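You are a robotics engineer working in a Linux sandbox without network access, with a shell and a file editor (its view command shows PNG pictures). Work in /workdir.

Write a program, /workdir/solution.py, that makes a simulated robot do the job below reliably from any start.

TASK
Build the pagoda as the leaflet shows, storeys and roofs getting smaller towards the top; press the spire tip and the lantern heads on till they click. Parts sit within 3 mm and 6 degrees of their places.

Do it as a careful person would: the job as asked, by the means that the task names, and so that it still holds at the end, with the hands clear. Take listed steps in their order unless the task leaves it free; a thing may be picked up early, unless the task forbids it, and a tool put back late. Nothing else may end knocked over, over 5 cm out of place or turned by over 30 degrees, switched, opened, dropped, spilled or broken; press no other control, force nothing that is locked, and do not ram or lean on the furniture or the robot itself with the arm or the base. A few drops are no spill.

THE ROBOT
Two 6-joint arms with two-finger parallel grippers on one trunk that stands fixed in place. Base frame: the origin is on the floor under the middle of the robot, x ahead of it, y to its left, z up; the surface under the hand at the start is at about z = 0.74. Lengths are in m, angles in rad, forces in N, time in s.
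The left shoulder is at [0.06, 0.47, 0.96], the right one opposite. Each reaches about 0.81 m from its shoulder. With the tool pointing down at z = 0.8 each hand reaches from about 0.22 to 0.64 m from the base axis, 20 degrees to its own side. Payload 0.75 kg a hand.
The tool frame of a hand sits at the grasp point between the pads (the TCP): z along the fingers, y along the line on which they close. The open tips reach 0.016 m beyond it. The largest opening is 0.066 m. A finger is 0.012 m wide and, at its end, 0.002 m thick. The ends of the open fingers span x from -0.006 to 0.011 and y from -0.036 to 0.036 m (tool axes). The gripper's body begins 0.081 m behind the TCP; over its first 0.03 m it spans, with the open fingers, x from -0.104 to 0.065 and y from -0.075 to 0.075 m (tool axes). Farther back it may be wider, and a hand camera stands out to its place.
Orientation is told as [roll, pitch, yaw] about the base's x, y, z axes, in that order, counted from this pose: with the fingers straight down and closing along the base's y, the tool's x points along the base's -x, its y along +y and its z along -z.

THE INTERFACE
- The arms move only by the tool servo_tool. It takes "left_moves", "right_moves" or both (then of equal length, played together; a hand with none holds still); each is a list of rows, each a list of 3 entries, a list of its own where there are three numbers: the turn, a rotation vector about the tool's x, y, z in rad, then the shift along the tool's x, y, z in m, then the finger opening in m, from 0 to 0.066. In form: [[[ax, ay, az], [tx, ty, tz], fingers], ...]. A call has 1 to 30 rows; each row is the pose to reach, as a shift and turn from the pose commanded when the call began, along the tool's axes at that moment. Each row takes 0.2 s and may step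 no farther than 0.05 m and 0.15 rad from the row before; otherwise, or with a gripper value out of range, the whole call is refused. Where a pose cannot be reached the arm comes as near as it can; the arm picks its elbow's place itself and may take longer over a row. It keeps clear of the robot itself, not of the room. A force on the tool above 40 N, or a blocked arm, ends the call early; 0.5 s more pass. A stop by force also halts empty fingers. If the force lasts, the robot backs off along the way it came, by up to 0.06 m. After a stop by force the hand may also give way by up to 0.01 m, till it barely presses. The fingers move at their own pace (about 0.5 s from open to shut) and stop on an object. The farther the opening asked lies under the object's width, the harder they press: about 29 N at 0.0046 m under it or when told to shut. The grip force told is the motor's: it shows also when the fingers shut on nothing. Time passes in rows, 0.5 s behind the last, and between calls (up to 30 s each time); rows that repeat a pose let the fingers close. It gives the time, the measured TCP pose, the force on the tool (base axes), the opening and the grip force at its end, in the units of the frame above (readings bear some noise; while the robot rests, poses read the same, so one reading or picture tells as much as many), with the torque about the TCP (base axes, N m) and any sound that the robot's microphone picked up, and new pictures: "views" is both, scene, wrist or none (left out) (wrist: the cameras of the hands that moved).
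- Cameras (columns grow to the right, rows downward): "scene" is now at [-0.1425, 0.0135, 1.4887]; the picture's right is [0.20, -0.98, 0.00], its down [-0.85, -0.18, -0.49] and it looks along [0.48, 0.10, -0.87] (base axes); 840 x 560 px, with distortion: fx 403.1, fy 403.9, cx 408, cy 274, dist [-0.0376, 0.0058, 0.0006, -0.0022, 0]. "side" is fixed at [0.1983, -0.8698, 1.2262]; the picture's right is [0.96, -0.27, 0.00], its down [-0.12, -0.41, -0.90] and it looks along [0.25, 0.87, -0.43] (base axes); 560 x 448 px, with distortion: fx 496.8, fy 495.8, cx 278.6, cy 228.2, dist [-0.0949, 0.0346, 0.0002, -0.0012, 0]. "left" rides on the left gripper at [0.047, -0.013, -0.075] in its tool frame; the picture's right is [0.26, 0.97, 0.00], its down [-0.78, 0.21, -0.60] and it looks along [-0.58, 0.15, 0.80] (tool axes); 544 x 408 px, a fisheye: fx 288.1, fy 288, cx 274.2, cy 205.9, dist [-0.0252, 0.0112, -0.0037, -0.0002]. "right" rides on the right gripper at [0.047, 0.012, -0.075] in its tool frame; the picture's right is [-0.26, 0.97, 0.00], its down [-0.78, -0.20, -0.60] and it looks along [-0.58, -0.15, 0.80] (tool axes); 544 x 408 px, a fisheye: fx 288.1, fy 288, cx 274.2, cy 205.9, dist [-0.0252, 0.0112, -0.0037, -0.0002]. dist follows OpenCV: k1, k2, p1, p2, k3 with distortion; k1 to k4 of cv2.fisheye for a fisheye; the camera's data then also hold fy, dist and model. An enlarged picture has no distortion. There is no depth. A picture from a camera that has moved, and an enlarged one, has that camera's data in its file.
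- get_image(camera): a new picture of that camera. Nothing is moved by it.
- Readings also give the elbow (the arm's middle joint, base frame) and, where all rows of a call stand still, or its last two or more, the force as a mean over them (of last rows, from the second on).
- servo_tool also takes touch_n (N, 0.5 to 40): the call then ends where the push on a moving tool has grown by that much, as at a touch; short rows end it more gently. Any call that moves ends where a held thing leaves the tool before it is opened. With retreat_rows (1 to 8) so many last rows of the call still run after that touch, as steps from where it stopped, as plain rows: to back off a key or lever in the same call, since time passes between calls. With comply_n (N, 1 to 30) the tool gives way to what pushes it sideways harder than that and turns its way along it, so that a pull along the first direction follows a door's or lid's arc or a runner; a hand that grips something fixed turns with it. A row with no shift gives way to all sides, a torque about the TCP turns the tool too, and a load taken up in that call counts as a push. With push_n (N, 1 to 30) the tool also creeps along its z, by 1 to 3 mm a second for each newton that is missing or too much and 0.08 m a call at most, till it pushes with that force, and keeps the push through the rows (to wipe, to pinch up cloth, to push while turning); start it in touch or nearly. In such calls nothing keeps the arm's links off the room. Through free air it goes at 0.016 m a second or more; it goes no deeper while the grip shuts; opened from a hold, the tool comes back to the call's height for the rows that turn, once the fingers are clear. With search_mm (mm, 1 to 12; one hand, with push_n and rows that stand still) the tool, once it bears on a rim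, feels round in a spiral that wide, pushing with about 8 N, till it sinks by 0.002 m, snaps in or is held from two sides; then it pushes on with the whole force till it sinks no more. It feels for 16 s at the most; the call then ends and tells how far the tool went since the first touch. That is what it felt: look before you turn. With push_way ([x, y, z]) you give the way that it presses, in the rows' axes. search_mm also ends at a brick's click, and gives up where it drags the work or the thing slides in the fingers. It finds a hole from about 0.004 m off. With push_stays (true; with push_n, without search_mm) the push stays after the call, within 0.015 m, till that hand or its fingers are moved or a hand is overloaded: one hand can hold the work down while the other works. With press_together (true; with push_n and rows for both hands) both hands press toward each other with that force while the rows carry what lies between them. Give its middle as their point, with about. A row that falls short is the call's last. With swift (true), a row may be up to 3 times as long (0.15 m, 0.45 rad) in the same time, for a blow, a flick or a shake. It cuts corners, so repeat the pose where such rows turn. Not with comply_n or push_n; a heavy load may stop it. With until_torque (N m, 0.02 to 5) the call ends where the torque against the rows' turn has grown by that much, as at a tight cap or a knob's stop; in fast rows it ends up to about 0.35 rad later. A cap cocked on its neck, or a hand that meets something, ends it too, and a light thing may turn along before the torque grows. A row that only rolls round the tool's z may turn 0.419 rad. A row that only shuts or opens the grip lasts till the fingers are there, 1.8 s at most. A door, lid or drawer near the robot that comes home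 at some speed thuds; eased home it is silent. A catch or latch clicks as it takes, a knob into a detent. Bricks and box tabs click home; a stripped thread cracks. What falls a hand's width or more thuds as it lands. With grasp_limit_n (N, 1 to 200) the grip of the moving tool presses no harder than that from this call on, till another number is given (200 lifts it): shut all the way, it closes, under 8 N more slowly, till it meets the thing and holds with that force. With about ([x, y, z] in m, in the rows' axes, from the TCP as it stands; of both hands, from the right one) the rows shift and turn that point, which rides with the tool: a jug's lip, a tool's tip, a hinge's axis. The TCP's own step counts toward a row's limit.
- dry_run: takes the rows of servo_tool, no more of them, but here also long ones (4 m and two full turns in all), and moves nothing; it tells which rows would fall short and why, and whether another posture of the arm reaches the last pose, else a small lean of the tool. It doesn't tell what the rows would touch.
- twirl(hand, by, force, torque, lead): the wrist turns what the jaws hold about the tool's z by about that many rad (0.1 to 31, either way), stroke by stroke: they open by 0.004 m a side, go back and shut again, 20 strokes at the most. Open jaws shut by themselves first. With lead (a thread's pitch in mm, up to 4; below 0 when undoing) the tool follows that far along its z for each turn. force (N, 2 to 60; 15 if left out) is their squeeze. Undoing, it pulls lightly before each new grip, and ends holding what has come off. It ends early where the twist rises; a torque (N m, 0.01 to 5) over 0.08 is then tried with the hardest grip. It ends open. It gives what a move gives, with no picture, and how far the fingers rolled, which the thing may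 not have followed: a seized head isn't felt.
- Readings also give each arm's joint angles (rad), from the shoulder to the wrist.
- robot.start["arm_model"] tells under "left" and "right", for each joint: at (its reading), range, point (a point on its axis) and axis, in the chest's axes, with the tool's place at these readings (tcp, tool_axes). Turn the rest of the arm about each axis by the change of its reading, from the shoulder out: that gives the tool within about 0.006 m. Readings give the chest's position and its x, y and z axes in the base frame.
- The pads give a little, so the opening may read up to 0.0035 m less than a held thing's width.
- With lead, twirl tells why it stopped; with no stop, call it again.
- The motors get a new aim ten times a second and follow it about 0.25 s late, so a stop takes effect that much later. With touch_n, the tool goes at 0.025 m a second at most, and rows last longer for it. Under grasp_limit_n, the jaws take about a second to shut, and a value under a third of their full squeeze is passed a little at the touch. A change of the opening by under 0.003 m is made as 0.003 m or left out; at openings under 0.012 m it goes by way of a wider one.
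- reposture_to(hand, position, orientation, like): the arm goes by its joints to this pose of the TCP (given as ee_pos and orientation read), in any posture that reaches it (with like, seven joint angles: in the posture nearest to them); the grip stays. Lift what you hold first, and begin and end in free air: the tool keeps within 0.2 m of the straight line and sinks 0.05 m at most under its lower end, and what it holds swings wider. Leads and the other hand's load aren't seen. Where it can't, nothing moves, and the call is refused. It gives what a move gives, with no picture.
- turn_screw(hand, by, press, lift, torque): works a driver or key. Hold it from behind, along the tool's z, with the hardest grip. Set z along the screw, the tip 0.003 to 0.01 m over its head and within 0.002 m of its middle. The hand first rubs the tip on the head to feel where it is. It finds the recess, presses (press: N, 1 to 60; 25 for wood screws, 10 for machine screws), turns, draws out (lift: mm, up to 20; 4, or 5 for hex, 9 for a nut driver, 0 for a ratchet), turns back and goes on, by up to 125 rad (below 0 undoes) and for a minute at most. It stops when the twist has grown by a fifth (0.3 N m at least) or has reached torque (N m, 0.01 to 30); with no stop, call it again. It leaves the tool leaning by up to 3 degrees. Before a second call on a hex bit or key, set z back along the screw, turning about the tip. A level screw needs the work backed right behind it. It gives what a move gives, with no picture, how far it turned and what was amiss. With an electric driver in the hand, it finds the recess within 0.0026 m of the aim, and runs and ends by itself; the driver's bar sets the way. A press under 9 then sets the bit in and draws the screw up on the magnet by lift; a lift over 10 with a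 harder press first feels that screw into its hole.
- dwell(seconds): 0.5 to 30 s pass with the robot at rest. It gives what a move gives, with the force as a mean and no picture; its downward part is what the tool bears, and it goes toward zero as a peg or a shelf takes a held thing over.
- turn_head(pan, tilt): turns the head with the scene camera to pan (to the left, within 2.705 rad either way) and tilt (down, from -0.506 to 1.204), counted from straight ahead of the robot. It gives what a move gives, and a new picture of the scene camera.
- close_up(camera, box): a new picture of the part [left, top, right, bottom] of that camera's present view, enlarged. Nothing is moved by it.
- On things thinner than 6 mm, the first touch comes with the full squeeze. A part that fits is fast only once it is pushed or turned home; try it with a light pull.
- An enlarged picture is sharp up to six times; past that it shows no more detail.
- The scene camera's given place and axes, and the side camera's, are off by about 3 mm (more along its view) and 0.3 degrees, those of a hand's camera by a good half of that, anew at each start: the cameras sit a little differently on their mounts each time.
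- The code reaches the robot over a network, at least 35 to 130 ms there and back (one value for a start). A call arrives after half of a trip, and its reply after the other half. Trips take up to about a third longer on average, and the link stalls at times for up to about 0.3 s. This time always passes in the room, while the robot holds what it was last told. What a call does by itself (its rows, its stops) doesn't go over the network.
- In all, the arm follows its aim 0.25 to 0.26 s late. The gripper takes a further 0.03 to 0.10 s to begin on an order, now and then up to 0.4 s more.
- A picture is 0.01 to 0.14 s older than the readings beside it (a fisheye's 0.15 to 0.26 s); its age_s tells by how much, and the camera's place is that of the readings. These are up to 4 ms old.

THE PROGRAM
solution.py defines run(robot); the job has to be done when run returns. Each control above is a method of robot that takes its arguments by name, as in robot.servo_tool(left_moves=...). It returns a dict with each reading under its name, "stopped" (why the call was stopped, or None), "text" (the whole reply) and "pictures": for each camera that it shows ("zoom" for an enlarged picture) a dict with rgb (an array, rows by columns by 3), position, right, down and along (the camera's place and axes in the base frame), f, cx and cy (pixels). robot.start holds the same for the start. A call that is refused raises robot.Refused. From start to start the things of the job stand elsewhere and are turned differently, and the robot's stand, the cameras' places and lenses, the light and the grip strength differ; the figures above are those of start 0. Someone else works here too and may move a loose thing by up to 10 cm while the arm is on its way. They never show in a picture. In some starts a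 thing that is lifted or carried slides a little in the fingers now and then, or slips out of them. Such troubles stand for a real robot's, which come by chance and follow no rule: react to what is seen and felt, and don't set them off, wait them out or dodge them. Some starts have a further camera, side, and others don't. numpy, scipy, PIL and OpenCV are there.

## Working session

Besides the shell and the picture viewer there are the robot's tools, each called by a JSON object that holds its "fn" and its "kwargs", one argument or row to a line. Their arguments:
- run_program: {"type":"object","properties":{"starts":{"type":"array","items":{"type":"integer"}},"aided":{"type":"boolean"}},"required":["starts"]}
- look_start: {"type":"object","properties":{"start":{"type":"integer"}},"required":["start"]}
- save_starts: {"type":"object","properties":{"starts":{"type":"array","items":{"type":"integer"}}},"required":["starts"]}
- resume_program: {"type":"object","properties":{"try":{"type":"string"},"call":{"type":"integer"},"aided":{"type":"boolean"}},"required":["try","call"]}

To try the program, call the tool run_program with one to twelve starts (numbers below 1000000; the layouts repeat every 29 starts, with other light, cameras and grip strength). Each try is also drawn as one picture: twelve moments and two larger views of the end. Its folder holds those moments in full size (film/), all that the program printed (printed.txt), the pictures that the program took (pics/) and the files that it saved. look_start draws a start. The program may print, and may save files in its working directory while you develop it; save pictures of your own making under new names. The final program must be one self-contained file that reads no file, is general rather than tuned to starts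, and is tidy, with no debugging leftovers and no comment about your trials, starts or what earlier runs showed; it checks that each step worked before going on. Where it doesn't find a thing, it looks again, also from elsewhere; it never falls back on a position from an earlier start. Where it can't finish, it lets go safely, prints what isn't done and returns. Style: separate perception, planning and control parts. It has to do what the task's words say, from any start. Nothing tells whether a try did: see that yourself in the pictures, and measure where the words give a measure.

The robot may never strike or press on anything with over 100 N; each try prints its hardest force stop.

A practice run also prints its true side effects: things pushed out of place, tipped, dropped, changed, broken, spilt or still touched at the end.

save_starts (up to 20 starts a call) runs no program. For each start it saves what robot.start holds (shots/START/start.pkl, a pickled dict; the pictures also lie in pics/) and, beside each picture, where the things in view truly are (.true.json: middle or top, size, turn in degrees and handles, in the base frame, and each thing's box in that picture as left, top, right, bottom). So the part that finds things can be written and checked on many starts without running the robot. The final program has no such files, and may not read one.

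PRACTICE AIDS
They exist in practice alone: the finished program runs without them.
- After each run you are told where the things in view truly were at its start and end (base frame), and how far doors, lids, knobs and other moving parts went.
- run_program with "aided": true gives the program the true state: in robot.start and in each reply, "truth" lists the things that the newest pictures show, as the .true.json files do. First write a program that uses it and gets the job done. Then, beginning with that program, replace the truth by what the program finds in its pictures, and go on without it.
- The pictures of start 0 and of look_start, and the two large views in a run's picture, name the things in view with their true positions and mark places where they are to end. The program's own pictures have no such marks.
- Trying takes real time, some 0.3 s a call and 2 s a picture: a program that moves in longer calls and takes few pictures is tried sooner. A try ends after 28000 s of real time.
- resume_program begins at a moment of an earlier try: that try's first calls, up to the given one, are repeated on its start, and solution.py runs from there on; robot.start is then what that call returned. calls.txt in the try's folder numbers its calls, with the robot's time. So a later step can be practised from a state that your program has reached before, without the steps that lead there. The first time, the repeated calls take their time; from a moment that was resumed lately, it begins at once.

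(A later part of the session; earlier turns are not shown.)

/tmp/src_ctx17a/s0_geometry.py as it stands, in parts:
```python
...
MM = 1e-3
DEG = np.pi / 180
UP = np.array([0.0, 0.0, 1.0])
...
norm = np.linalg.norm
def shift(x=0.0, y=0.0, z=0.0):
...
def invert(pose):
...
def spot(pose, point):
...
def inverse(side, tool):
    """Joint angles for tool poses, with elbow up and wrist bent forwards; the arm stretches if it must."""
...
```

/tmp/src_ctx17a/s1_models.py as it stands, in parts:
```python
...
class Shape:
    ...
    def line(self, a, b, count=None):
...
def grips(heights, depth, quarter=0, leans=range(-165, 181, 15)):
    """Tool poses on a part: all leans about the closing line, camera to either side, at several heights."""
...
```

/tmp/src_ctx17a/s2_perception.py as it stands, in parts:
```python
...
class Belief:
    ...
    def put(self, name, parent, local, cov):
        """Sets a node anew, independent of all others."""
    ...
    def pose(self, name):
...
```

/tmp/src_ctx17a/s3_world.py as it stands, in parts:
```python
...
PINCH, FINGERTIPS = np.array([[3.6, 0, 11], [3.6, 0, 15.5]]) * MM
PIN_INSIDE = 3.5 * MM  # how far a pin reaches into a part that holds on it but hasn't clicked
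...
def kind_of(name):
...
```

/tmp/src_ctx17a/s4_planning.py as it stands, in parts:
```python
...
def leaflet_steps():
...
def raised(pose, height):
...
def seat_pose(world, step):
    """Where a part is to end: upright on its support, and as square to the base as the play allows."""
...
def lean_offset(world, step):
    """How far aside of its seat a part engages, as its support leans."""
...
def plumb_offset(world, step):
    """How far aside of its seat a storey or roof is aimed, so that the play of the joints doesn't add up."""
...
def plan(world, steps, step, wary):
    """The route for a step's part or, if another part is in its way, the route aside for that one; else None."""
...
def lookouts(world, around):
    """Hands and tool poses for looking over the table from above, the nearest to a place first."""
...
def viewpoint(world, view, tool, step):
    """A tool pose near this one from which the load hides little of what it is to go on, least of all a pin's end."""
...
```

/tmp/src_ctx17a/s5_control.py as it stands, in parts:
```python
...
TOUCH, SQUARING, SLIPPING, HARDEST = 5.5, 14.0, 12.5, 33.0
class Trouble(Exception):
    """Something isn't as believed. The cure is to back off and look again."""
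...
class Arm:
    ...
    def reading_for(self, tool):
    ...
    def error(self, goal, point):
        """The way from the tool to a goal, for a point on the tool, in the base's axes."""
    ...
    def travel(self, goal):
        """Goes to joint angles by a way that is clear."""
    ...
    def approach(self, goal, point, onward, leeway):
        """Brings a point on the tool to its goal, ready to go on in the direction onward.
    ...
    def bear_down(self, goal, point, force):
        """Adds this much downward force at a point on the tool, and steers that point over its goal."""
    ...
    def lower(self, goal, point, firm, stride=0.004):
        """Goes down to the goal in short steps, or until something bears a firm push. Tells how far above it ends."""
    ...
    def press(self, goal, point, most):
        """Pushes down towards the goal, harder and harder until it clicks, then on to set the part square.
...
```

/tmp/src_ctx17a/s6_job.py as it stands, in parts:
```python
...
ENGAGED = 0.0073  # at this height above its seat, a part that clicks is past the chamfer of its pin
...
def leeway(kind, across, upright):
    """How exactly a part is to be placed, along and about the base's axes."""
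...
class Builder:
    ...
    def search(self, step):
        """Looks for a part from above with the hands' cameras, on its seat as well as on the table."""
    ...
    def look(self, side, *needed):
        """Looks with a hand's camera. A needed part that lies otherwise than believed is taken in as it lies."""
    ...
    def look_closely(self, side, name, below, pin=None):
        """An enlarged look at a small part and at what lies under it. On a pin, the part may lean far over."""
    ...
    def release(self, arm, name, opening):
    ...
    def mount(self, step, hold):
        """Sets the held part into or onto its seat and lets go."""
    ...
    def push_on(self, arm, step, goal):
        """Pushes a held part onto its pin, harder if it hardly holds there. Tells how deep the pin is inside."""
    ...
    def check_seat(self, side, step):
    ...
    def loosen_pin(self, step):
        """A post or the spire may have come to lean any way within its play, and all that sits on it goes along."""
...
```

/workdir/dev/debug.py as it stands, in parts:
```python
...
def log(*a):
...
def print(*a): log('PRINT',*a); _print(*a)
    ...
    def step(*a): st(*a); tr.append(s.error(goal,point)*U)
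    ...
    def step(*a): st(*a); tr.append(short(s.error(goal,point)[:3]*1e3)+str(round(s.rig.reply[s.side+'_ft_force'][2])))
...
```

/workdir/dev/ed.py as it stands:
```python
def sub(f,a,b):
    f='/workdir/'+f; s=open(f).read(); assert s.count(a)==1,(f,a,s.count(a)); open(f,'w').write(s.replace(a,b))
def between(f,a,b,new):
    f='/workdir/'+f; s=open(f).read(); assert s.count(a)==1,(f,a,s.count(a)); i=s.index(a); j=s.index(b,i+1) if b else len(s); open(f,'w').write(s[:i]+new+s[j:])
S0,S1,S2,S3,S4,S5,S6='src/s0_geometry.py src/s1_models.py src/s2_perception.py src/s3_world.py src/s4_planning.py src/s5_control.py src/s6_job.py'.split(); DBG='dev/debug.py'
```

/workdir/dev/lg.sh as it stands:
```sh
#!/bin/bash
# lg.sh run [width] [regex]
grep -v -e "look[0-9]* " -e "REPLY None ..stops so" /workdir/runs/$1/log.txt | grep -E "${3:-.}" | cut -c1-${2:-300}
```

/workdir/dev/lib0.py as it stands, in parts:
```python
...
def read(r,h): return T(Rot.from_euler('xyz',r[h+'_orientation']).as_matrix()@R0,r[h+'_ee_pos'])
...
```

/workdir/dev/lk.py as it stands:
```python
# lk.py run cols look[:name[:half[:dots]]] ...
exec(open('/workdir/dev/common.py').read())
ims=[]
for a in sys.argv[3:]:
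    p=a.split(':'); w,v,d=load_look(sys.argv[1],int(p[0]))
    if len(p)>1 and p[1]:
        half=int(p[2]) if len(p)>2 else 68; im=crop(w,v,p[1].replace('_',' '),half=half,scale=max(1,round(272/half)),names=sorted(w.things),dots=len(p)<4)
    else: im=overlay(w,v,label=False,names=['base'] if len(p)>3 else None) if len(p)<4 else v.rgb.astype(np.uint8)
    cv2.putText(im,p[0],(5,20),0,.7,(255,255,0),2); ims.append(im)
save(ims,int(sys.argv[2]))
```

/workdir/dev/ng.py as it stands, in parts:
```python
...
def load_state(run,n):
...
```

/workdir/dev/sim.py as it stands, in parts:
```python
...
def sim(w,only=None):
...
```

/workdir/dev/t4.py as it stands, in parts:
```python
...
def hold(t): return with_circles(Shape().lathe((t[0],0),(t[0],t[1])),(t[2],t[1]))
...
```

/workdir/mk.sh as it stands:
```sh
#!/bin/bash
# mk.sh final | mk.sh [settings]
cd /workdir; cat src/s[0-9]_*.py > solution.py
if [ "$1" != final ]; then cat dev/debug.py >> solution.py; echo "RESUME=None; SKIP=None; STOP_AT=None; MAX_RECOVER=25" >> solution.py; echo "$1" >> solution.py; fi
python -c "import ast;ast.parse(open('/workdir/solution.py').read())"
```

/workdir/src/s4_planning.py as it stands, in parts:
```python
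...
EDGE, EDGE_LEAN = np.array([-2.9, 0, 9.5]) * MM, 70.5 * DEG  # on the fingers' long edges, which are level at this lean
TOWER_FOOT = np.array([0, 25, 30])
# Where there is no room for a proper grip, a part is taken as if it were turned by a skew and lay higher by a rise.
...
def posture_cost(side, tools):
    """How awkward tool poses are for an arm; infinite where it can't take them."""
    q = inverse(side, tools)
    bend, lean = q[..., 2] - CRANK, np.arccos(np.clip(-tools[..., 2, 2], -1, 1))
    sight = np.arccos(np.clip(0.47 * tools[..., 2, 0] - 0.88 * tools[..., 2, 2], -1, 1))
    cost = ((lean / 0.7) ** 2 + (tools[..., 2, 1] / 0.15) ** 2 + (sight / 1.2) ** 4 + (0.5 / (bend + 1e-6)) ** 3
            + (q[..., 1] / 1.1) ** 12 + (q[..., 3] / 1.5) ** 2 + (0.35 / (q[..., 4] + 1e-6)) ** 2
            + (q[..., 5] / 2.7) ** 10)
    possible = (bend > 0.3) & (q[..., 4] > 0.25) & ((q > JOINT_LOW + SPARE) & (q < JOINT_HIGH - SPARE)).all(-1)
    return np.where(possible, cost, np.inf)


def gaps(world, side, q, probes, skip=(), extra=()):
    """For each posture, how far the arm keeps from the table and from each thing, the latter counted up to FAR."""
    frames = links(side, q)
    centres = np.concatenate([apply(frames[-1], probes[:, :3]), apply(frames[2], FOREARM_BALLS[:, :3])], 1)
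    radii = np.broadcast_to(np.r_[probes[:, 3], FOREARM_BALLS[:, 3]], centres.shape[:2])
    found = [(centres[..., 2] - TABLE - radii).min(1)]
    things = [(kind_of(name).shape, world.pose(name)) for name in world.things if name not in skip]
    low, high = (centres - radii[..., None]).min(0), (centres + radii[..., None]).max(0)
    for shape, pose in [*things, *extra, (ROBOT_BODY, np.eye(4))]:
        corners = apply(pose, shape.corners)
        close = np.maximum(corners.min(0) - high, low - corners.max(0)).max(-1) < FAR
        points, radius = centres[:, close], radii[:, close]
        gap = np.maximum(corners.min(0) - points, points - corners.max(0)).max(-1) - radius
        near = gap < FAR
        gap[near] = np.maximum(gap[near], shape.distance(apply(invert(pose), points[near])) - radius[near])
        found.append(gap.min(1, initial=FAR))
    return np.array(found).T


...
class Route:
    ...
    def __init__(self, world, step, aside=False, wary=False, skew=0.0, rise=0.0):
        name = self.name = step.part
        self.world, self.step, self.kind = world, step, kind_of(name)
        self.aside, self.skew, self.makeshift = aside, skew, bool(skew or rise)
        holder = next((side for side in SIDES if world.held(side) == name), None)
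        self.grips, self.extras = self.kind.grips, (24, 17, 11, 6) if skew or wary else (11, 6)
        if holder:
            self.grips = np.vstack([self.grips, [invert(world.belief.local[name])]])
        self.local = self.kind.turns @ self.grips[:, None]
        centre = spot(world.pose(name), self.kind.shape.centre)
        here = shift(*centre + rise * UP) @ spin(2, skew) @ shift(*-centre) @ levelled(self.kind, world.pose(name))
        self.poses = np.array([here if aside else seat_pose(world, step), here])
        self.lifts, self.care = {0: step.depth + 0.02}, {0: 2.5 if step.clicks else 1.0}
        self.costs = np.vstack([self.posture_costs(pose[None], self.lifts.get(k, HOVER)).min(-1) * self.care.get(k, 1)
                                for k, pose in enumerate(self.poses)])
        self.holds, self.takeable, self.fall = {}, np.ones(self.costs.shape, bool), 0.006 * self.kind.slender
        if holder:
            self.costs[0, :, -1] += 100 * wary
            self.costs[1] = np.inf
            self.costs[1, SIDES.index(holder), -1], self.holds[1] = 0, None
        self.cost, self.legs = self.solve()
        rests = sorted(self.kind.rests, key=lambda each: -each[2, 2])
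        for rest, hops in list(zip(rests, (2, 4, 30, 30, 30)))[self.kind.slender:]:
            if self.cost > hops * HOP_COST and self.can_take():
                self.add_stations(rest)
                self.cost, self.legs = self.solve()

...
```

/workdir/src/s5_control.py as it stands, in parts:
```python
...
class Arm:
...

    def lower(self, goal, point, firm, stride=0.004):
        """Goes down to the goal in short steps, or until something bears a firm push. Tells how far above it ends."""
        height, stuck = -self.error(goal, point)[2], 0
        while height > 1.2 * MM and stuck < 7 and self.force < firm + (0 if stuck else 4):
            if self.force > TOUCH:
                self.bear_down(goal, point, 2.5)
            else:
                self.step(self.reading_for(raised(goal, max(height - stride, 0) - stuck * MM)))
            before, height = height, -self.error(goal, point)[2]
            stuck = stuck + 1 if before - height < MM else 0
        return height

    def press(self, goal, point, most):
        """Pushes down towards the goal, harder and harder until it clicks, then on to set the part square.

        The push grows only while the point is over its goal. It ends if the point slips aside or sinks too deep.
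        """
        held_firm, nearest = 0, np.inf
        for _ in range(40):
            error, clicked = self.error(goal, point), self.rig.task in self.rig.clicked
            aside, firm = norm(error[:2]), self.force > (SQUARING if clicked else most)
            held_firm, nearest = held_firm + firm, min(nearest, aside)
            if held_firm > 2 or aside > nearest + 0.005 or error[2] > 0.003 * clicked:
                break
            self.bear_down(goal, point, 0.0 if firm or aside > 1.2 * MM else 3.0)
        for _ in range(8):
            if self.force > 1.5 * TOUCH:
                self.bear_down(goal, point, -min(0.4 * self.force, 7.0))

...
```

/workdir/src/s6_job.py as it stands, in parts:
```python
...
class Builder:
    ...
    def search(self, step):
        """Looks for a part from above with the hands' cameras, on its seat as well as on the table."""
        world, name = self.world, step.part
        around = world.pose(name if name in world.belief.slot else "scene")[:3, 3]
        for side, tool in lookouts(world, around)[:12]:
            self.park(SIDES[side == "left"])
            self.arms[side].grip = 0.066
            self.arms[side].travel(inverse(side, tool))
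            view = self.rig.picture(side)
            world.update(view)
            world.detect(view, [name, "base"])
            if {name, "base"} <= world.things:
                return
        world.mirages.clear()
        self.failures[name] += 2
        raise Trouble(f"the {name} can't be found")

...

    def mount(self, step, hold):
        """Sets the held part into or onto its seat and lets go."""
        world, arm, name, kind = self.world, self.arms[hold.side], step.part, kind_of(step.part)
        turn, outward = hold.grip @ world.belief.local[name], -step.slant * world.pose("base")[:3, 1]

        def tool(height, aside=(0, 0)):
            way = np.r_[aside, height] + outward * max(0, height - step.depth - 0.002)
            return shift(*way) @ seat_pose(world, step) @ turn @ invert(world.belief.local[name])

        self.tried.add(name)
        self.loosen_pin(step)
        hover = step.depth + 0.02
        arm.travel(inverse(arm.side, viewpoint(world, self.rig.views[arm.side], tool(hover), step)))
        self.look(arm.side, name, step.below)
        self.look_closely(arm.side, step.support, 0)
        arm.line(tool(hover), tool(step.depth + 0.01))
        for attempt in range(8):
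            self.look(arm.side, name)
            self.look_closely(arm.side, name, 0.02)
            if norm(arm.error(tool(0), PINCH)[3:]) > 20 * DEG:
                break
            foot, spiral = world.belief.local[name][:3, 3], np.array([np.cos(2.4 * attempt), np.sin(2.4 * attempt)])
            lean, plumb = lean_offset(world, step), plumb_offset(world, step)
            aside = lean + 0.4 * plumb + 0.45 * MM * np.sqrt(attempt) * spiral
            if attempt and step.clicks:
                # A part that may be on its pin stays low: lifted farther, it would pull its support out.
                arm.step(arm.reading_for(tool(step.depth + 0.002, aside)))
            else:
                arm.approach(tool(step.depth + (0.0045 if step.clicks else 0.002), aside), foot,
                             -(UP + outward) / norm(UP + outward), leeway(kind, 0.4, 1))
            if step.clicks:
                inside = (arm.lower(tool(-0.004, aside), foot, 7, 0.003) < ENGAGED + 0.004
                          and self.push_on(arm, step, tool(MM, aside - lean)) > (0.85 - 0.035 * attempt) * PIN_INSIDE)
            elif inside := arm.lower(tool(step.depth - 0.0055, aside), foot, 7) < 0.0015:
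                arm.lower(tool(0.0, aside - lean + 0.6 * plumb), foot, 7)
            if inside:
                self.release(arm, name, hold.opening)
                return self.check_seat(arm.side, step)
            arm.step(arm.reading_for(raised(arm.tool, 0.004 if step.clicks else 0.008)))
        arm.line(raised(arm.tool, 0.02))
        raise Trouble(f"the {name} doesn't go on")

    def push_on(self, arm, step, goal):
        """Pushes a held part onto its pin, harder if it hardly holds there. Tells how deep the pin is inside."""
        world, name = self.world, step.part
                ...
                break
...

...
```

```bash
cd /workdir && cat > /tmp/e1.py <<'EOF'
exec(open('/workdir/dev/ed.py').read())
between(S5,'    def lower(','    def press(','''    def lower(self, goal, point, firm, stride=0.004, rim=np.inf):
        """Goes down to the goal in short steps, or until something bears a firm push. Tells how far above it ends.

        While the point is higher above its goal than a rim, it also ends where the point skids aside.
        """
        height, stuck = -self.error(goal, point)[2], 0
        while height > 1.2 * MM and stuck < 7 and self.force < firm + (0 if stuck else 4):
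            if self.force > TOUCH:
                self.bear_down(goal, point, 2.5)
            else:
                self.step(self.reading_for(raised(goal, max(height - stride, 0) - stuck * MM)))
            before, height = height, -self.error(goal, point)[2]
            stuck = stuck + 1 if before - height < MM else 0
            if stuck and height > rim and norm(self.error(goal, point)[:2]) > 2 * MM:
                break
        return height

''')
between(S6,'    def mount(','    def push_on(','''    def mount(self, step, hold):
        """Sets the held part into or onto its seat and lets go. Each attempt aims a little farther along a spiral."""
        world, arm, name, kind = self.world, self.arms[hold.side], step.part, kind_of(step.part)
        turn, outward = hold.grip @ world.belief.local[name], -step.slant * world.pose("base")[:3, 1]

        def tool(height, aside=(0, 0)):
            way = np.r_[aside, height] + outward * max(0, height - step.depth - 0.002)
            return shift(*way) @ seat_pose(world, step) @ turn @ invert(world.belief.local[name])

        self.tried.add(name)
        self.loosen_pin(step)
        hover, rim, reached = step.depth + 0.02, step.depth - 0.0005, np.inf
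        arm.travel(inverse(arm.side, viewpoint(world, self.rig.views[arm.side], tool(hover), step)))
        self.look(arm.side, name, step.below)
        self.look_closely(arm.side, step.support, 0)
        arm.line(tool(hover), tool(step.depth + 0.01))
        for attempt in range(8):
            self.look(arm.side, name)
            self.look_closely(arm.side, name, 0.02)
            pivoted = norm(arm.error(tool(0), PINCH)[3:])
            if pivoted > 20 * DEG:
                break
            if pivoted > 6 * DEG and reached > rim:
                arm.line(raised(arm.tool, 0.005), tool(step.depth + 0.012))
                reached = np.inf
                continue
            foot, spiral = world.belief.local[name][:3, 3], np.array([np.cos(2.4 * attempt), np.sin(2.4 * attempt)])
            lean, plumb = lean_offset(world, step), plumb_offset(world, step)
            aside = lean + 0.4 * plumb + 0.45 * MM * np.sqrt(attempt) * spiral
            if np.isfinite(reached):
                # A part that may be on its pin stays low: lifted farther, it would pull its support out.
                arm.step(arm.reading_for(tool(step.depth + 0.002, aside)))
            else:
                arm.approach(tool(step.depth + (0.0045 if step.clicks else 0.002), aside), foot,
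                             -(UP + outward) / norm(UP + outward), leeway(kind, 0.4, 1))
            if step.clicks:
                reached = arm.lower(tool(-0.004, aside), foot, 7, 0.003, rim + 0.004) - 0.004
                inside = (reached < ENGAGED
                          and self.push_on(arm, step, tool(MM, aside - lean)) > (0.85 - 0.035 * attempt) * PIN_INSIDE)
            elif inside := arm.lower(tool(step.depth - 0.0055, aside), foot, 7) < 0.0015:
                arm.lower(tool(0.0, aside - lean + 0.6 * plumb), foot, 7)
            if inside:
                self.release(arm, name, hold.opening)
                return self.check_seat(arm.side, step)
            arm.step(arm.reading_for(raised(arm.tool, 0.004 if step.clicks else 0.008)))
        arm.line(raised(arm.tool, 0.02))
        raise Trouble(f"the {name} doesn't go on")

''')
sub(S6,'''        for side, tool in lookouts(world, around)[:12]:
''','''        for count, (side, tool) in enumerate(lookouts(world, around)[:12], 1):
            self.failures[name] += count % 5 == 0
''')
sub(S6,'''        world.mirages.clear()
        self.failures[name] += 2
''','''        world.mirages.clear()
''')
sub(S4,'''    sight = np.arccos(np.clip(0.47 * tools[..., 2, 0] - 0.88 * tools[..., 2, 2], -1, 1))
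''','''    sight = np.arccos(np.clip(-tools[..., 2, :3] @ SIGHT, -1, 1))
''')
sub(S4,'''TOWER_FOOT = ''','''SIGHT = np.array([-0.47, 0, 0.88])  # the way from a hand's camera to its fingertips, in the tool's axes
TOWER_FOOT = ''')
sub(S4,'''def gaps(''','''def aiming_cost(grips):
    """How hard it is to aim a slender part's foot: the farther from the fingers, and the more end on it is seen."""
    across = norm(grips[:, :2, :3] @ SIGHT, axis=1)
    return ((grips @ np.r_[PINCH, 1])[:, 2] / 0.04) ** 2 * (1 + (0.2 / (across + 0.05)) ** 2)


def gaps(''')
sub(S4,'''        self.holds, self.takeable, self.fall = {}, np.ones(self.costs.shape, bool), 0.006 * self.kind.slender
''','''        self.holds, self.takeable, self.fall = {}, np.ones(self.costs.shape, bool), 0.0
        if self.kind.slender:
            self.costs[0] += aiming_cost(self.grips)
            self.fall = 0.012 if wary and holder else 0.006
''')
EOF
python /tmp/e1.py; grep -n "lower\|def wrap" dev/debug.py | head; cat /tmp/t8.py; cat dev/sim.py; ./mk.sh ""
```

```text
11:def wrap(cls,name):
99:@wrap(Arm,'lower')
105:    finally: del s.set_aim; log('  lower',*tr,'tilt',short((s.error(goal,point)*U)[3:]))
import sys; A=sys.argv[1:]; sys.argv=sys.argv[:1]
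exec(open('/workdir/dev/sim.py').read())
import re
def first_state(run): return min(int(re.search(r'state(\d+)',f)[1]) for f in glob.glob(f'/workdir/runs/{run}/state*.pkl'))
runs={}
for d in sorted(glob.glob('/workdir/runs/0[34]*_start*')):
    r=d.split('/')[-1]
    if int(r[:3])>=34 and r[:3]!='039' and glob.glob(d+'/state*.pkl'): runs[int(r.split('start')[1])%29]=r
if A[0]=='roof':
  for L in sorted(runs)[int(A[1])::2]:
    w=load_state(runs[L],first_state(runs[L])); print(L,'; '.join(re.sub(r' \d+s k\d+|roof ','',x) for x in sim(w,('roof','stairs'))),flush=True)
else:
  rng=np.random.default_rng(int(A[1]))
  for L in sorted(runs)[int(A[1])::5]:
    w=load_state(runs[L],first_state(runs[L])); k=KINDS['stairs']; F=free_places(w,'stairs','stairs'); F=F[rng.integers(len(F))]
    w.belief.put('stairs',None,F@spin(2,rng.random()*6.28)@k.rests[4+rng.integers(2)],np.eye(6)*1e-6)
    print(L,F[:2,3],sim(w,('stairs',)),flush=True)
# sim.py run/state ... : ideal execution of the plan
__name__='x'
exec(open('/workdir/dev/ng.py').read())
np.seterr(all='ignore')
ROUTES=[]; _ri=Route.__init__
def ri(s,*a,**k): _ri(s,*a,**k); ROUTES.append(len(s.holds))
Route.__init__=ri
def sim(w,only=None):
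    steps=leaflet_steps(); out=[]
    for h in SIDES: w.read_arm(h,PARKED[h],.066)
    for st in steps:
        if st.part not in w.things: out.append(st.part+' MISSING'); w.things.add(st.part)
        elif not w.mounted(st.part) and (only is None or st.part.startswith(only)):
            txt=''; t=time.process_time(); ROUTES.clear(); cost=None
            for it in range(10):
                r=plan(w,steps,st,False)
                if r is None: txt+=' NONE!!!'; break
                take,put,last=r.first_leg(); cost=cost or r.cost
                if take:
                    T=take.pose@take.grip; w.read_arm(take.side,inverse(take.side,T),kind_of(r.name).width)
                    w.belief.put(r.name,take.side+' hand',invert(take.grip),np.eye(6)*1e-6)
                    txt+=' '+(f'<{r.name}>' if r.aside else '')+take.side[0].upper()+'%.0f'%np.degrees(np.arccos(min(1,-T[2,2])))+('s' if r.skew else '')
                else:
                    T=put.pose@put.grip; txt+='-%.0f'%np.degrees(np.arccos(min(1,-T[2,2])))
                    w.belief.put(r.name,None,put.pose,np.eye(6)*1e-6); w.read_arm(put.side,PARKED[put.side],.066)
                    if last: break
                    w.rest_on_floor(r.name)
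            else: txt+=' LOOP!!!'
            t=time.process_time()-t
            if only or '!' in txt or '<' in txt or 's' in txt or cost>12 or t>8 or txt.count('-')>2 or st.part in('spire','tip'): out.append(f'{st.part}{txt} c{cost or 0:.0f} {t:.0f}s k{max(ROUTES)}')
        w.seat(st.part,st.support,seat_pose(w,st))
        if st.clicks and not pressing_holds(w,st): out.append(st.part+' NO PRESS!!!')
    return out
if len(sys.argv)>1 and sys.argv[0].endswith('sim.py'):
  for a in sys.argv[1:]:
    run,n=a.split(':'); print(int(run.split('start')[1])%29,'; '.join(sim(load_state(run,n))),flush=True)
```

```bash
cd /workdir && sed -n 99,101p dev/debug.py; cat > /tmp/t9.py <<'EOF'
import sys; A=sys.argv[1:]; sys.argv=sys.argv[:1]
src=open('/workdir/dev/sim.py').read().replace("if last: break","if last: txt+=' [%.0f z%.0f]'%(np.degrees(np.arctan2(T[2,0],-T[2,2])),spot(put.grip,PINCH)[2]*1e3); break")
exec(src)
import re
def first_state(run): return min(int(re.search(r'state(\d+)',f)[1]) for f in glob.glob(f'/workdir/runs/{run}/state*.pkl'))
runs={}
for d in sorted(glob.glob('/workdir/runs/0[34]*_start*')):
    r=d.split('/')[-1]
    if int(r[:3])>=34 and r[:3]!='039' and glob.glob(d+'/state*.pkl'): runs[int(r.split('start')[1])%29]=r
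real=aiming_cost
for L in sorted(runs)[int(A[0])::2]:
    out=[]
    for aiming_cost in (lambda g:0,real):
        w=load_state(runs[L],first_state(runs[L])); out+=sim(w,('spire',))
    print(L,' | '.join(out),flush=True)
EOF
export OMP_NUM_THREADS=1; timeout 280 python /tmp/t9.py 0 > /tmp/o0 & timeout 280 python /tmp/t9.py 1 > /tmp/o1; wait; cat /tmp/o0 /tmp/o1 | sort -n | sed 's/spire //g'
```

```text
@wrap(Arm,'lower')
def _(old,s,goal,point,*a,**k):
    tr=[]; st=s.set_aim
0 R30-30 [30 z43] c6 1s k2 | R30-30 [-30 z27] c7 1s k2
1 R45-45 [45 z40] c7 1s k2 | R45-45 [45 z27] c8 1s k2
2 R45-45 [45 z40] c9 1s k2 | R45-45 [45 z27] c10 1s k2
3 R45-45 [45 z40] c10 1s k2 | R45-45 [45 z27] c11 1s k2
4 R61-60 [60 z52] c11 1s k2 | R61-60 [60 z52] c13 3s k2
5 R60-60 [60 z52] c10 1s k2 | R60-60 [60 z49] c12 1s k2
6 R60-60 [60 z52] c10 1s k2 | R60-60 [60 z49] c12 1s k2
7 R60-60 [60 z52] c11 1s k2 | R60-60 [60 z52] c13 3s k2
8 L30-30 [30 z57] c6 1s k2 | L30-30 [-30 z27] c7 1s k2
9 R45-45 [45 z40] c8 1s k2 | R45-45 [45 z27] c9 1s k2
10 R59-60 [60 z52] c10 1s k2 | R59-60 [60 z49] c12 3s k2
11 R45-45 [45 z40] c7 1s k2 | R45-45 [45 z27] c8 1s k2
12 L31-30 [30 z57] c6 1s k2 | L31-30 [-30 z27] c7 1s k2
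13 R45-45 [45 z40] c7 1s k2 | R45-45 [45 z27] c8 1s k2
14 R60-30 L30-60 [60 z38] c19 18s k31 | R60-30 L30-60 [60 z38] c20 18s k30
15 L30-30 [30 z43] c6 1s k2 | L30-30 [-30 z27] c7 1s k2
16 R60-60 [60 z52] c11 1s k2 | R60-60 [60 z52] c13 2s k2
17 L30-30 [30 z43] c6 1s k2 | L30-30 [-30 z27] c7 1s k2
18 R60-60 [60 z52] c10 1s k2 | R60-60 [60 z49] c12 1s k2
19 R45-45 [45 z40] c9 1s k2 | R45-45 [45 z27] c10 1s k2
20 R45-45 [45 z40] c7 1s k2 | R45-45 [45 z27] c8 1s k2
21 R45-45 [45 z40] c9 1s k2 | R45-45 [45 z27] c10 1s k2
22 R60-60 [-60 z38] c17 3s k2 | R60-60 [-60 z38] c17 3s k2
23 R45-45 [45 z40] c7 1s k2 | R30-30 [-30 z27] c8 1s k2
24 L46-45 [45 z54] c11 1s k2 | L46-45 [45 z54] c13 3s k2
25 L45-45 [45 z54] c9 1s k2 | L45-45 [45 z40] c10 1s k2
26 R59-30 L30-60 [60 z38] c19 15s k28 | R59-30 L30-60 [60 z38] c21 17s k28
27 R45-45 [45 z40] c7 1s k2 | R45-45 [45 z27] c8 1s k2
28 R45-45 [45 z40] c8 1s k2 | R45-45 [45 z27] c8 1s k2
```

```bash
cd /workdir && python - <<'EOF'
exec(open('/workdir/dev/ed.py').read())
sub(S4,"** 2 * (1 + (0.2 / (across + 0.05)) ** 2)","** 2 * (0.15 / (across + 0.05)) ** 4")
EOF
./mk.sh ""; sed -i 's/for aiming_cost in (lambda g:0,real)/for aiming_cost in (real,)/' /tmp/t9.py
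export OMP_NUM_THREADS=1; timeout 280 python /tmp/t9.py 0 > /tmp/o0 & timeout 280 python /tmp/t9.py 1 > /tmp/o1; wait; cat /tmp/o0 /tmp/o1 | sort -n | sed 's/spire //g' | paste - - -
```

```text
0 R30-30 [-30 z43] c6 1s k2	1 R45-45 [45 z40] c7 1s k2	2 R45-45 [45 z40] c9 1s k2
3 R60-60 [60 z52] c10 1s k2	4 R61-60 [60 z52] c11 1s k2	5 R60-60 [60 z52] c10 1s k2
6 R60-60 [60 z52] c10 1s k2	7 R60-60 [60 z52] c11 1s k2	8 L30-30 [-30 z57] c7 1s k2
9 R45-45 [45 z40] c8 1s k2	10 R59-60 [60 z52] c10 1s k2	11 R45-45 [45 z40] c7 1s k2
12 L31-30 [-30 z57] c7 1s k2	13 R45-45 [45 z40] c7 1s k2	14 R60-30 L30-60 [60 z38] c19 18s k31
15 L30-30 [-30 z49] c6 1s k2	16 R60-60 [60 z52] c11 1s k2	17 L30-30 [-30 z57] c6 1s k2
18 R60-60 [60 z52] c10 1s k2	19 R45-45 [45 z40] c9 1s k2	20 R45-45 [45 z40] c7 1s k2
21 R45-45 [45 z40] c10 1s k2	22 R60-60 [-60 z38] c17 3s k2	23 R45-45 [45 z40] c7 1s k2
24 L46-45 [45 z54] c11 1s k2	25 L45-45 [45 z54] c9 1s k2	26 R59-30 L30-60 [60 z38] c19 15s k28
27 R45-45 [45 z40] c7 1s k2	28 R45-45 [45 z40] c8 1s k2	
```

```bash
cd /workdir && dev/lg.sh 045_start277 200 | grep -B6 -A8 "Trouble" | cut -c1-200; python - <<'EOF'
import glob,re
for f in sorted(glob.glob('/workdir/runs/0[34]*/log.txt')):
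    run=f.split('/')[-2]
    if int(run[:3])<35: continue
    cur=None; rows=[]
    for l in open(f):
        m=re.search(r'\[ *(\d+).*MOUNT (.*)',l)
        if m: cur=[m[1],m[2],0]; rows.append(cur); continue
        if re.search(r'\] [A-Z]{4}',l) and 'REPLY' not in l: cur=None
        if cur is not None and '  approach ' in l: cur[2]+=1
    for r in rows:
        if r[2]>=4: print(run,r)
EOF
```

```text
[ 237   613]   push_on True pin in part [-0.3 0.9 10.5] tilt 0
[ 242   626]   seat head 1 [0.1 0.4 0.6] tilt 0.2 truth err None
[ 244   639] PICK head 2 right [ 375. -261.  765.] lean30 o36 q[ 0.77  0.69  1.69 -0.38  1.19 -0.55] 
[ 253   652]   approach up [-1.3 -3.8 -3.4] [-0.6 0.1 -0.5] n 4 tilt [0.1 0.3 0.0]
[ 256   657]   grasp w-2.3 [-0.1 -0.8 -0.5 -0.1 0.1 0.3]
[ 257   662] MOUNT head 2 right [444.  19. 797.] lean30 o36 q[0.79 0.91 1.1  0.5  0.8  2.09] 
[ 260   680] PRINT Trouble: the post 2 isn't as it was.
[ 260   680] RECOVER
[ 270   704] SURVEY missing [] 2s
[ 270   714] PUT_DOWN head 2 right [350.  27. 760.] lean30 o49 q[0.9  0.87 1.33 0.65 0.72 1.77] 
[ 276   741]   lower [0.9 -0.4 -7.3]4 [0.8 -0.5 -7.3]8 tilt [-0.1 -0.2 -0.2]
[ 280   747] RECOVER
[ 290   763] SURVEY missing [] 2s
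[ 290   766] PICK head 2 left [341.  34. 761.] lean15 o49 q[-1.1   0.81  1.36  0.32  0.94  1.59] 
[ 301   788]   approach up [0.8 1.0 -3.1] [0.4 -1.9 2.0] [0.1 0.3 -1.2] n 5 tilt [0.1 -0.3 0.3]
--
[ 424  1029]   lower tilt [-0.3 -0.0 -0.0]
[ 428  1037]   seat roof 1 [-0.5 0.4 0.3] tilt 0.4 truth err None
[ 430  1046] PICK storey 2 right [523. -98. 767.] lean15 o62 q[ 0.74  0.97  1.01 -0.22  0.99 -2.25] 
[ 439  1061]   approach up [0.1 0.0 -2.8] [-0.4 -0.3 0.4] n 3 tilt [-0.5 -0.2 0.4]
[ 442  1065]   grasp w-1.2 [-0.9 1.1 -0.3 -0.4 -0.2 -0.1]
[ 443  1068] REPLY stopped in row 8 (right hand): the held thing left the tool; the commanded pose is now the measured one ['stopped in row 8 (right hand): the held thing left the tool; the commanded 
[ 443  1068] PRINT Trouble: the right arm was stopped: stopped in row 8 (right hand): the held thing left the tool; the commanded pose is now the measured one.
[ 443  1068] RECOVER
[ 455  1087]   ENTER storey 2 scene [526 -99 758] tilt 0 0.94
[ 455  1087] SURVEY missing [] 3s
[ 455  1088] PICK storey 2 right [ 525. -105.  767.] lean15 o66 q[0.6  0.98 0.99 0.24 1.03 2.1 ] 
[ 465  1109]   approach up [0.6 0.8 -2.6] [-0.7 1.0 -0.8] [0.4 -0.1 0.6] n 5 tilt [0.1 -0.1 -0.3]
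[ 468  1113]   grasp w-1.2 [-1.7 -0.0 1.3 0.1 -0.1 -0.2]
[ 469  1117] PUT_DOWN storey 2 right [355.  13. 760.] lean15 o62 q[ 1.1   0.92  1.13 -0.28  0.98 -1.89] 
[ 478  1142]   lower [0.6 -0.3 -12.6]3 [0.8 1.0 -8.9]2 [-1.3 -1.5 -8.7]5 [-1.6 -2.2 -8.7]7 tilt [-0.4 0.5 0.1]
035_start74 ['837', 'spire right [ 534.   81. 1013.] lean60 o19 q[0.81 0.81 0.8  0.39 0.53 2.69]', 4]
035_start78 ['813', 'ring 2 right [ 473.   28. 1007.] lean45 o34 q[ 0.88  0.55  1.15 -0.01  0.66  0.01]', 5]
035_start86 ['55', 'stairs left [500.  96. 779.] lean15 o43 q[-0.63  0.91  1.09 -0.26  1.01 -2.03]', 4]
036_start110 ['26', 'stairs right [348.  52. 778.] lean15 o43 q[ 1.14  1.01  0.9  -0.26  1.12 -1.98]', 5]
037_start105 ['76', 'stairs left [464. 137. 778.] lean0 o43 q[-0.69  0.82  1.25 -0.    1.08 -0.83]', 5]
038_start150 ['232', 'post 2 left [381.  46. 781.] lean45 o23 q[-1.19  0.84  1.43  0.98  1.   -2.03]', 6]
038_start160 ['802', 'roof 5 left [475. 323. 977.] lean0 o35 q[-0.34  0.3   1.45  0.    1.4   1.16]', 8]
040_start181 ['683', 'spire right [ 391.  163. 1014.] lean60 o19 q[0.97 0.81 0.79 0.74 0.7  2.25]', 7]
040_start183 ['947', 'ring 3 right [ 404.  103. 1014.] lean45 o34 q[ 1.11  0.68  0.9  -0.36  0.85 -2.62]', 7]
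042_start226 ['166', 'roof 2 left [400.  61. 862.] lean30 o35 q[-1.05  0.59  1.47  0.6   0.93  1.68] ', 4]
043_start232 ['819', 'roof 5 left [381.  36. 978.] lean15 o35 q[-0.85  0.58  1.02 -0.23  1.43 -2.03] ', 4]
044_start259 ['135', 'stairs left [398.  67. 780.] lean0 o43 q[-0.87  0.82  1.24  0.01  1.08 -0.78] ', 4]
045_start273 ['628', 'spire left [ 441.  254. 1023.] lean29 o19 q[-0.3   0.15  1.59 -0.51  1.28 -1.75] ', 8]
045_start273 ['729', 'spire left [ 444.  254. 1021.] lean30 o32 q[-0.29  0.18  1.56 -0.54  1.32 -1.48] ', 8]
045_start273 ['822', 'spire left [ 445.  254. 1021.] lean30 o32 q[-0.29  0.19  1.55 -0.54  1.32 -1.48] ', 8]
045_start273 ['918', 'spire left [ 445.  254. 1021.] lean31 o32 q[-0.28  0.19  1.55 -0.54  1.33 -1.48] ', 8]
045_start274 ['68', 'post 1 right [383.  74. 778.] lean30 o23 q[ 1.14  0.98  1.03 -0.48  0.78 -2.16] ', 8]
045_start281 ['953', 'post 1 left [528. 140. 779.] lean60 o23 q[-0.31  1.02  1.23 -1.22  1.14  2.13] ', 7]
```

```bash
cd /workdir && python - <<'EOF'
import glob,re,collections
D=collections.defaultdict(list)
for f in sorted(glob.glob('/workdir/runs/0*/log.txt')):
    run=f.split('/')[-2]
    cur=None; rows=[]
    for l in open(f):
        m=re.search(r'MOUNT spire \w+ \[(.*?)\] lean(\d+)',l)
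        if m: cur=[round(int(m[2])/15)*15,round(float(m[1].split()[2])/4)*4,0]; rows.append(cur); continue
        if re.search(r'\] [A-Z]{4}',l) and 'REPLY' not in l: cur=None
        if cur is not None and '  approach ' in l: cur[2]+=1
    for r in rows: D[r[0],r[1]].append(f'{run[1:3]}:{r[2]}')
for k in sorted(D): print(k,*D[k])
EOF
dev/lg.sh 045_start274 190 | awk '/MOUNT post 1/{f=1} /seat post 1/{f=0} f' | cut -c1-190; grep -n "look[0-9]* right f1" runs/045_start274/log.txt | awk '{print $2,$4}' | head -12| tr '\n' ' '
```

```text
(0, 1016) 23:1
(30, 1000) 37:3
(30, 1004) 23:1 31:3 38:1
(30, 1012) 41:1
(30, 1016) 31:1 31:1 34:1 37:1
(30, 1020) 40:1 45:8 45:8 45:8
(30, 1024) 41:1 42:3 45:8
(45, 992) 35:1
(45, 1000) 30:1 35:1 36:1 36:1
(45, 1004) 30:2 35:1 40:1 40:1 41:1 41:1 42:1 45:1 45:1 45:1 45:1
(45, 1008) 42:1
(45, 1016) 31:1
(45, 1020) 40:1
(60, 1004) 35:1
(60, 1008) 30:1 36:2 45:1
(60, 1012) 15:1 30:1 30:1 30:1 31:1 31:2 34:1 34:1 35:1 35:4 36:1 36:1 37:3 37:1 41:1 41:1
(60, 1016) 40:1 40:1 40:7 41:1 45:1 45:2
(75, 1016) 37:1
(90, 992) 36:1 37:1 37:1 38:1
[  68   257] MOUNT post 1 right [383.  74. 778.] lean30 o23 q[ 1.14  0.98  1.03 -0.48  0.78 -2.16] 
[  88   298]   approach up [0.5 2.1 -0.6] [0.3 -0.7 0.5] [-1.8 4.1 -4.4] [0.2 -0.9 -1.3] [-1.2 0.5 0.2] [1.4 0.2 1.1] [0.9 0.8 1.9] [-0.0 0.4 -0.8] n 14 tilt [0.2 0.0 -0.2]
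[  90   300]   lower [-0.2 0.0 -7.3]6 [-0.5 -0.1 -7.3]12 tilt [0.0 0.3 -0.0]
[ 102   313]   approach up [0.1 0.3 -2.6] [1.1 -0.3 0.7] [0.6 -0.7 -0.6] [-0.9 -0.1 -0.2] [-0.3 -0.3 -0.5] n 9 tilt [0.1 0.0 0.2]
[ 104   315]   lower [-0.3 0.6 -5.8]8 [-0.3 0.6 -5.7]9 tilt [0.2 0.2 -0.1]
[ 111   323]   approach up [0.8 -0.0 -2.8] [0.1 0.1 0.1] n 4 tilt [0.0 0.0 0.1]
[ 112   324]   lower [0.1 -0.4 -6.6]11 tilt [-0.0 0.3 -0.1]
[ 123   337]   approach up [-1.4 1.1 -3.2] [-0.2 -0.4 0.3] [0.5 -0.3 0.2] [0.1 -0.6 -0.0] n 8 tilt [-0.2 0.2 -0.3]
[ 126   341]   lower [-0.3 -1.4 -7.4]6 [-0.4 -1.5 -7.4]7 [-0.4 -1.5 -7.5]9 tilt [-0.1 0.4 0.0]
[ 135   352]   approach up [0.6 0.5 -2.0] [-0.6 -0.3 -0.6] [0.2 0.1 0.1] n 6 tilt [0.0 -0.2 0.1]
[ 137   355]   lower [-0.7 0.3 -6.8]6 [-1.0 0.1 -6.7]11 tilt [0.1 0.3 0.1]
[ 145   366]   approach up [-0.1 -0.4 -3.3] [1.7 -0.5 0.0] [-0.0 0.2 -0.3] n 5 tilt [-0.3 -0.2 0.2]
[ 146   367]   lower [-0.7 -0.8 -7.8]7 tilt [-0.0 0.2 -0.3]
[ 159   382]   approach up [-0.7 -0.2 -3.4] [0.1 -2.8 -2.3] [-0.6 1.0 -0.1] [-0.6 0.8 -0.1] [-0.2 0.2 -0.1] n 10 tilt [-0.2 -0.1 0.1]
[ 162   386]   lower [-0.7 -2.2 -7.5]6 [-1.0 -2.7 -7.5]6 [-0.4 -1.9 -7.5]7 tilt [-0.3 -0.0 0.4]
[ 171   398]   approach up [1.2 0.5 -1.0] [0.3 -0.7 -1.0] [-0.5 -0.0 0.3] n 6 tilt [-0.3 0.0 -0.1]
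[ 173   401]   lower [0.6 0.3 -3.1]2 [0.6 -0.2 -0.3]2 tilt [0.1 0.1 0.1]
[ 174   402]   lower [0.5 -0.2 0.1]4 tilt [-0.2 -0.0 -0.2]
47 look8 74 look15 93 look17 107 look19 115 look21 129 look23 140 look25 149 look27 165 look29 179 look31 198 look36 214 look38 
```

```bash
cd /workdir && grep "look\(1[3-9]\|2[0-9]\) " runs/045_start274/log.txt | cut -c1-150; OMP_NUM_THREADS=1 python dev/lk.py 045_start274 3 13:post_1:200 14:post_1:200 15 17 21 29
```

```text
[  71   277]   look13 right f288 0.8s x1: base 0.81/197/0.9/s2, roof 2 0.96/126/1.2/s3, post 1 0.77/46/1.0/s1, stairs 0.81/32/0.5/s3, roof tray 0.90/3
[  73   282]   look14 right f288 0.4s x1: roof 2 0.94/135/0.3/s1, base 0.73/98/0.1/s0, stairs 0.86/91/0.2/s0, post 1 0.84/49/1.0/s0, roof tray 0.93/37
[  74   283]   look15 right f1484 0.2s x1: post 1 0.88/47/1.0/s2  
[  92   302]   look16 right f288 0.3s x1: roof 2 0.88/134/1.0/s18, base 0.66/101/0.4/s5, stairs 0.81/91/1.0/s16, post 1 0.88/49/1.3/s1, roof tray 0.90
[  93   303]   look17 right f1484 0.2s x1: post 1 0.91/49/1.3/s2  
[ 106   318]   look18 right f288 0.3s x1: roof 2 0.66/133/0.8/s6, base 0.64/96/0.1/s1, stairs 0.83/92/0.7/s7, post 1 0.87/51/1.5/s2, roof tray 0.81/38
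[ 107   319]   look19 right f1484 0.2s x1: post 1 0.91/56/1.3/s0  
[ 114   327]   look20 right f288 0.4s x1: roof 2 0.89/139/0.9/s18, base 0.71/101/0.2/s2, stairs 0.85/86/0.3/s2, post 1 0.84/58/1.4/s2, roof tray 0.82/
[ 115   328]   look21 right f1484 0.2s x1: post 1 0.91/64/0.3/s0  
[ 128   344]   look22 right f288 0.4s x1: roof 2 0.93/139/1.1/s26, base 0.57/106/0.3/s3, stairs 0.81/84/0.7/s10, post 1 0.81/64/0.2/s1, roof tray 0.85
[ 129   345]   look23 right f1484 0.2s x1: post 1 0.90/62/0.2/s0  
[ 139   359]   look24 right f288 0.3s x1: roof 2 0.94/137/0.4/s3, base 0.68/96/0.4/s5, stairs 0.85/87/0.3/s1, post 1 0.83/63/0.5/s1, roof tray 0.91/40
[ 140   361]   look25 right f1484 0.2s x1: post 1 0.94/64/0.3/s0  
[ 148   369]   look26 right f288 0.3s x1: roof 2 0.90/139/0.7/s13, base 0.69/109/0.1/s2, stairs 0.84/83/0.2/s1, post 1 0.80/65/0.2/s1, roof tray 0.89/
[ 149   371]   look27 right f1486 0.2s x1: post 1 0.90/64/0.1/s0  
[ 164   389]   look28 right f288 0.3s x1: roof 2 0.93/139/0.3/s3, base 0.70/100/0.3/s3, stairs 0.85/86/0.3/s3, post 1 0.78/65/0.4/s1, roof tray 0.91/4
[ 165   390]   look29 right f1486 0.2s x1: post 1 0.91/63/0.1/s1  
```

View /workdir/pics/x.png

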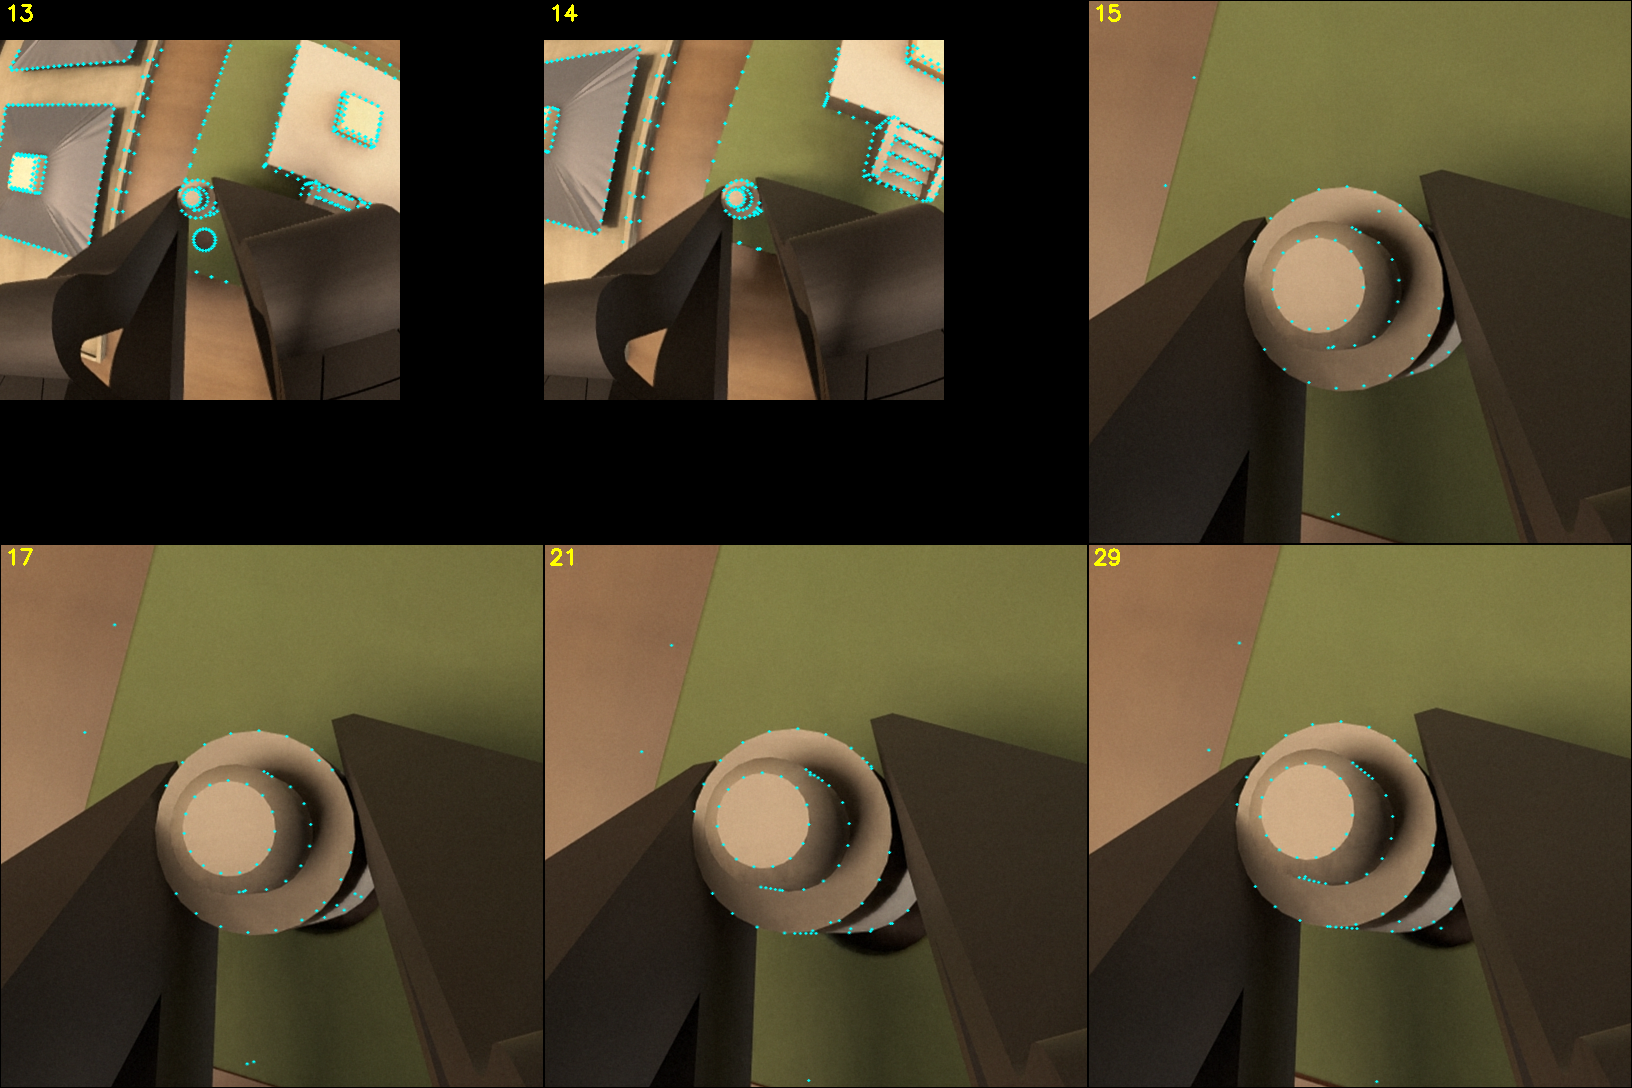

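```bash
cd /workdir && python - <<'EOF'
exec(open('/workdir/dev/ed.py').read())
between(S4,"    across = norm(grips[:, :2, :3] @ SIGHT","def gaps(",'''    lever, across = (grips @ np.r_[PINCH, 1])[:, 2], norm(grips[:, :2, :3] @ SIGHT, axis=1)
    return (lever / 0.056) ** 8 + (lever / 0.04) ** 2 * (0.15 / (across + 0.05)) ** 4


''')
EOF
./mk.sh ""
export OMP_NUM_THREADS=1; timeout 280 python /tmp/t9.py 0 > /tmp/o0 & timeout 280 python /tmp/t9.py 1 > /tmp/o1; wait; cat /tmp/o0 /tmp/o1 | sort -n | sed 's/spire //g' | paste - - -
cat > /tmp/w2.py <<'EOF'
__name__='x'
exec(open('/workdir/dev/ng.py').read())
w=load_state('045_start273',729); steps=leaflet_steps(); st=[s for s in steps if s.part=='spire'][0]
t=time.time(); r=plan(w,steps,st,True); print(r.cost,r.legs,time.time()-t)
EOF
timeout 250 python /tmp/w2.py
```

```text
0 R30-30 [-30 z43] c6 1s k2	1 R45-45 [45 z40] c7 1s k2	2 R45-45 [45 z40] c9 1s k2
3 R45-45 [45 z40] c10 1s k2	4 R61-60 [60 z52] c11 1s k2	5 R60-60 [60 z49] c11 1s k2
6 R60-60 [60 z49] c11 1s k2	7 R60-60 [60 z52] c12 1s k2	8 L30-30 [-30 z43] c7 1s k2
9 R45-45 [45 z40] c8 1s k2	10 R59-60 [60 z49] c11 1s k2	11 R45-45 [45 z40] c7 1s k2
12 L31-30 [-30 z43] c7 1s k2	13 R45-45 [45 z40] c7 1s k2	14 R60-30 L30-60 [60 z38] c19 17s k30
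15 L30-30 [-30 z43] c7 1s k2	16 R60-60 [60 z52] c12 1s k2	17 L30-30 [-30 z43] c7 1s k2
18 R60-60 [60 z49] c10 1s k2	19 R45-45 [45 z40] c9 1s k2	20 R45-45 [45 z40] c7 1s k2
21 R45-45 [45 z40] c10 1s k2	22 R60-60 [-60 z38] c17 3s k2	23 R45-45 [45 z40] c7 1s k2
24 L46-45 [45 z54] c12 1s k2	25 L45-45 [45 z40] c9 1s k2	26 R59-30 L30-60 [60 z38] c20 16s k28
27 R45-45 [45 z40] c7 1s k2	28 R45-45 [45 z40] c8 1s k2	
36.79445433616638 [(1, np.int64(469), np.int64(0), np.int64(102)), (np.int64(469), np.int64(0), np.int64(0), np.int64(63))] 68.49769282341003
```

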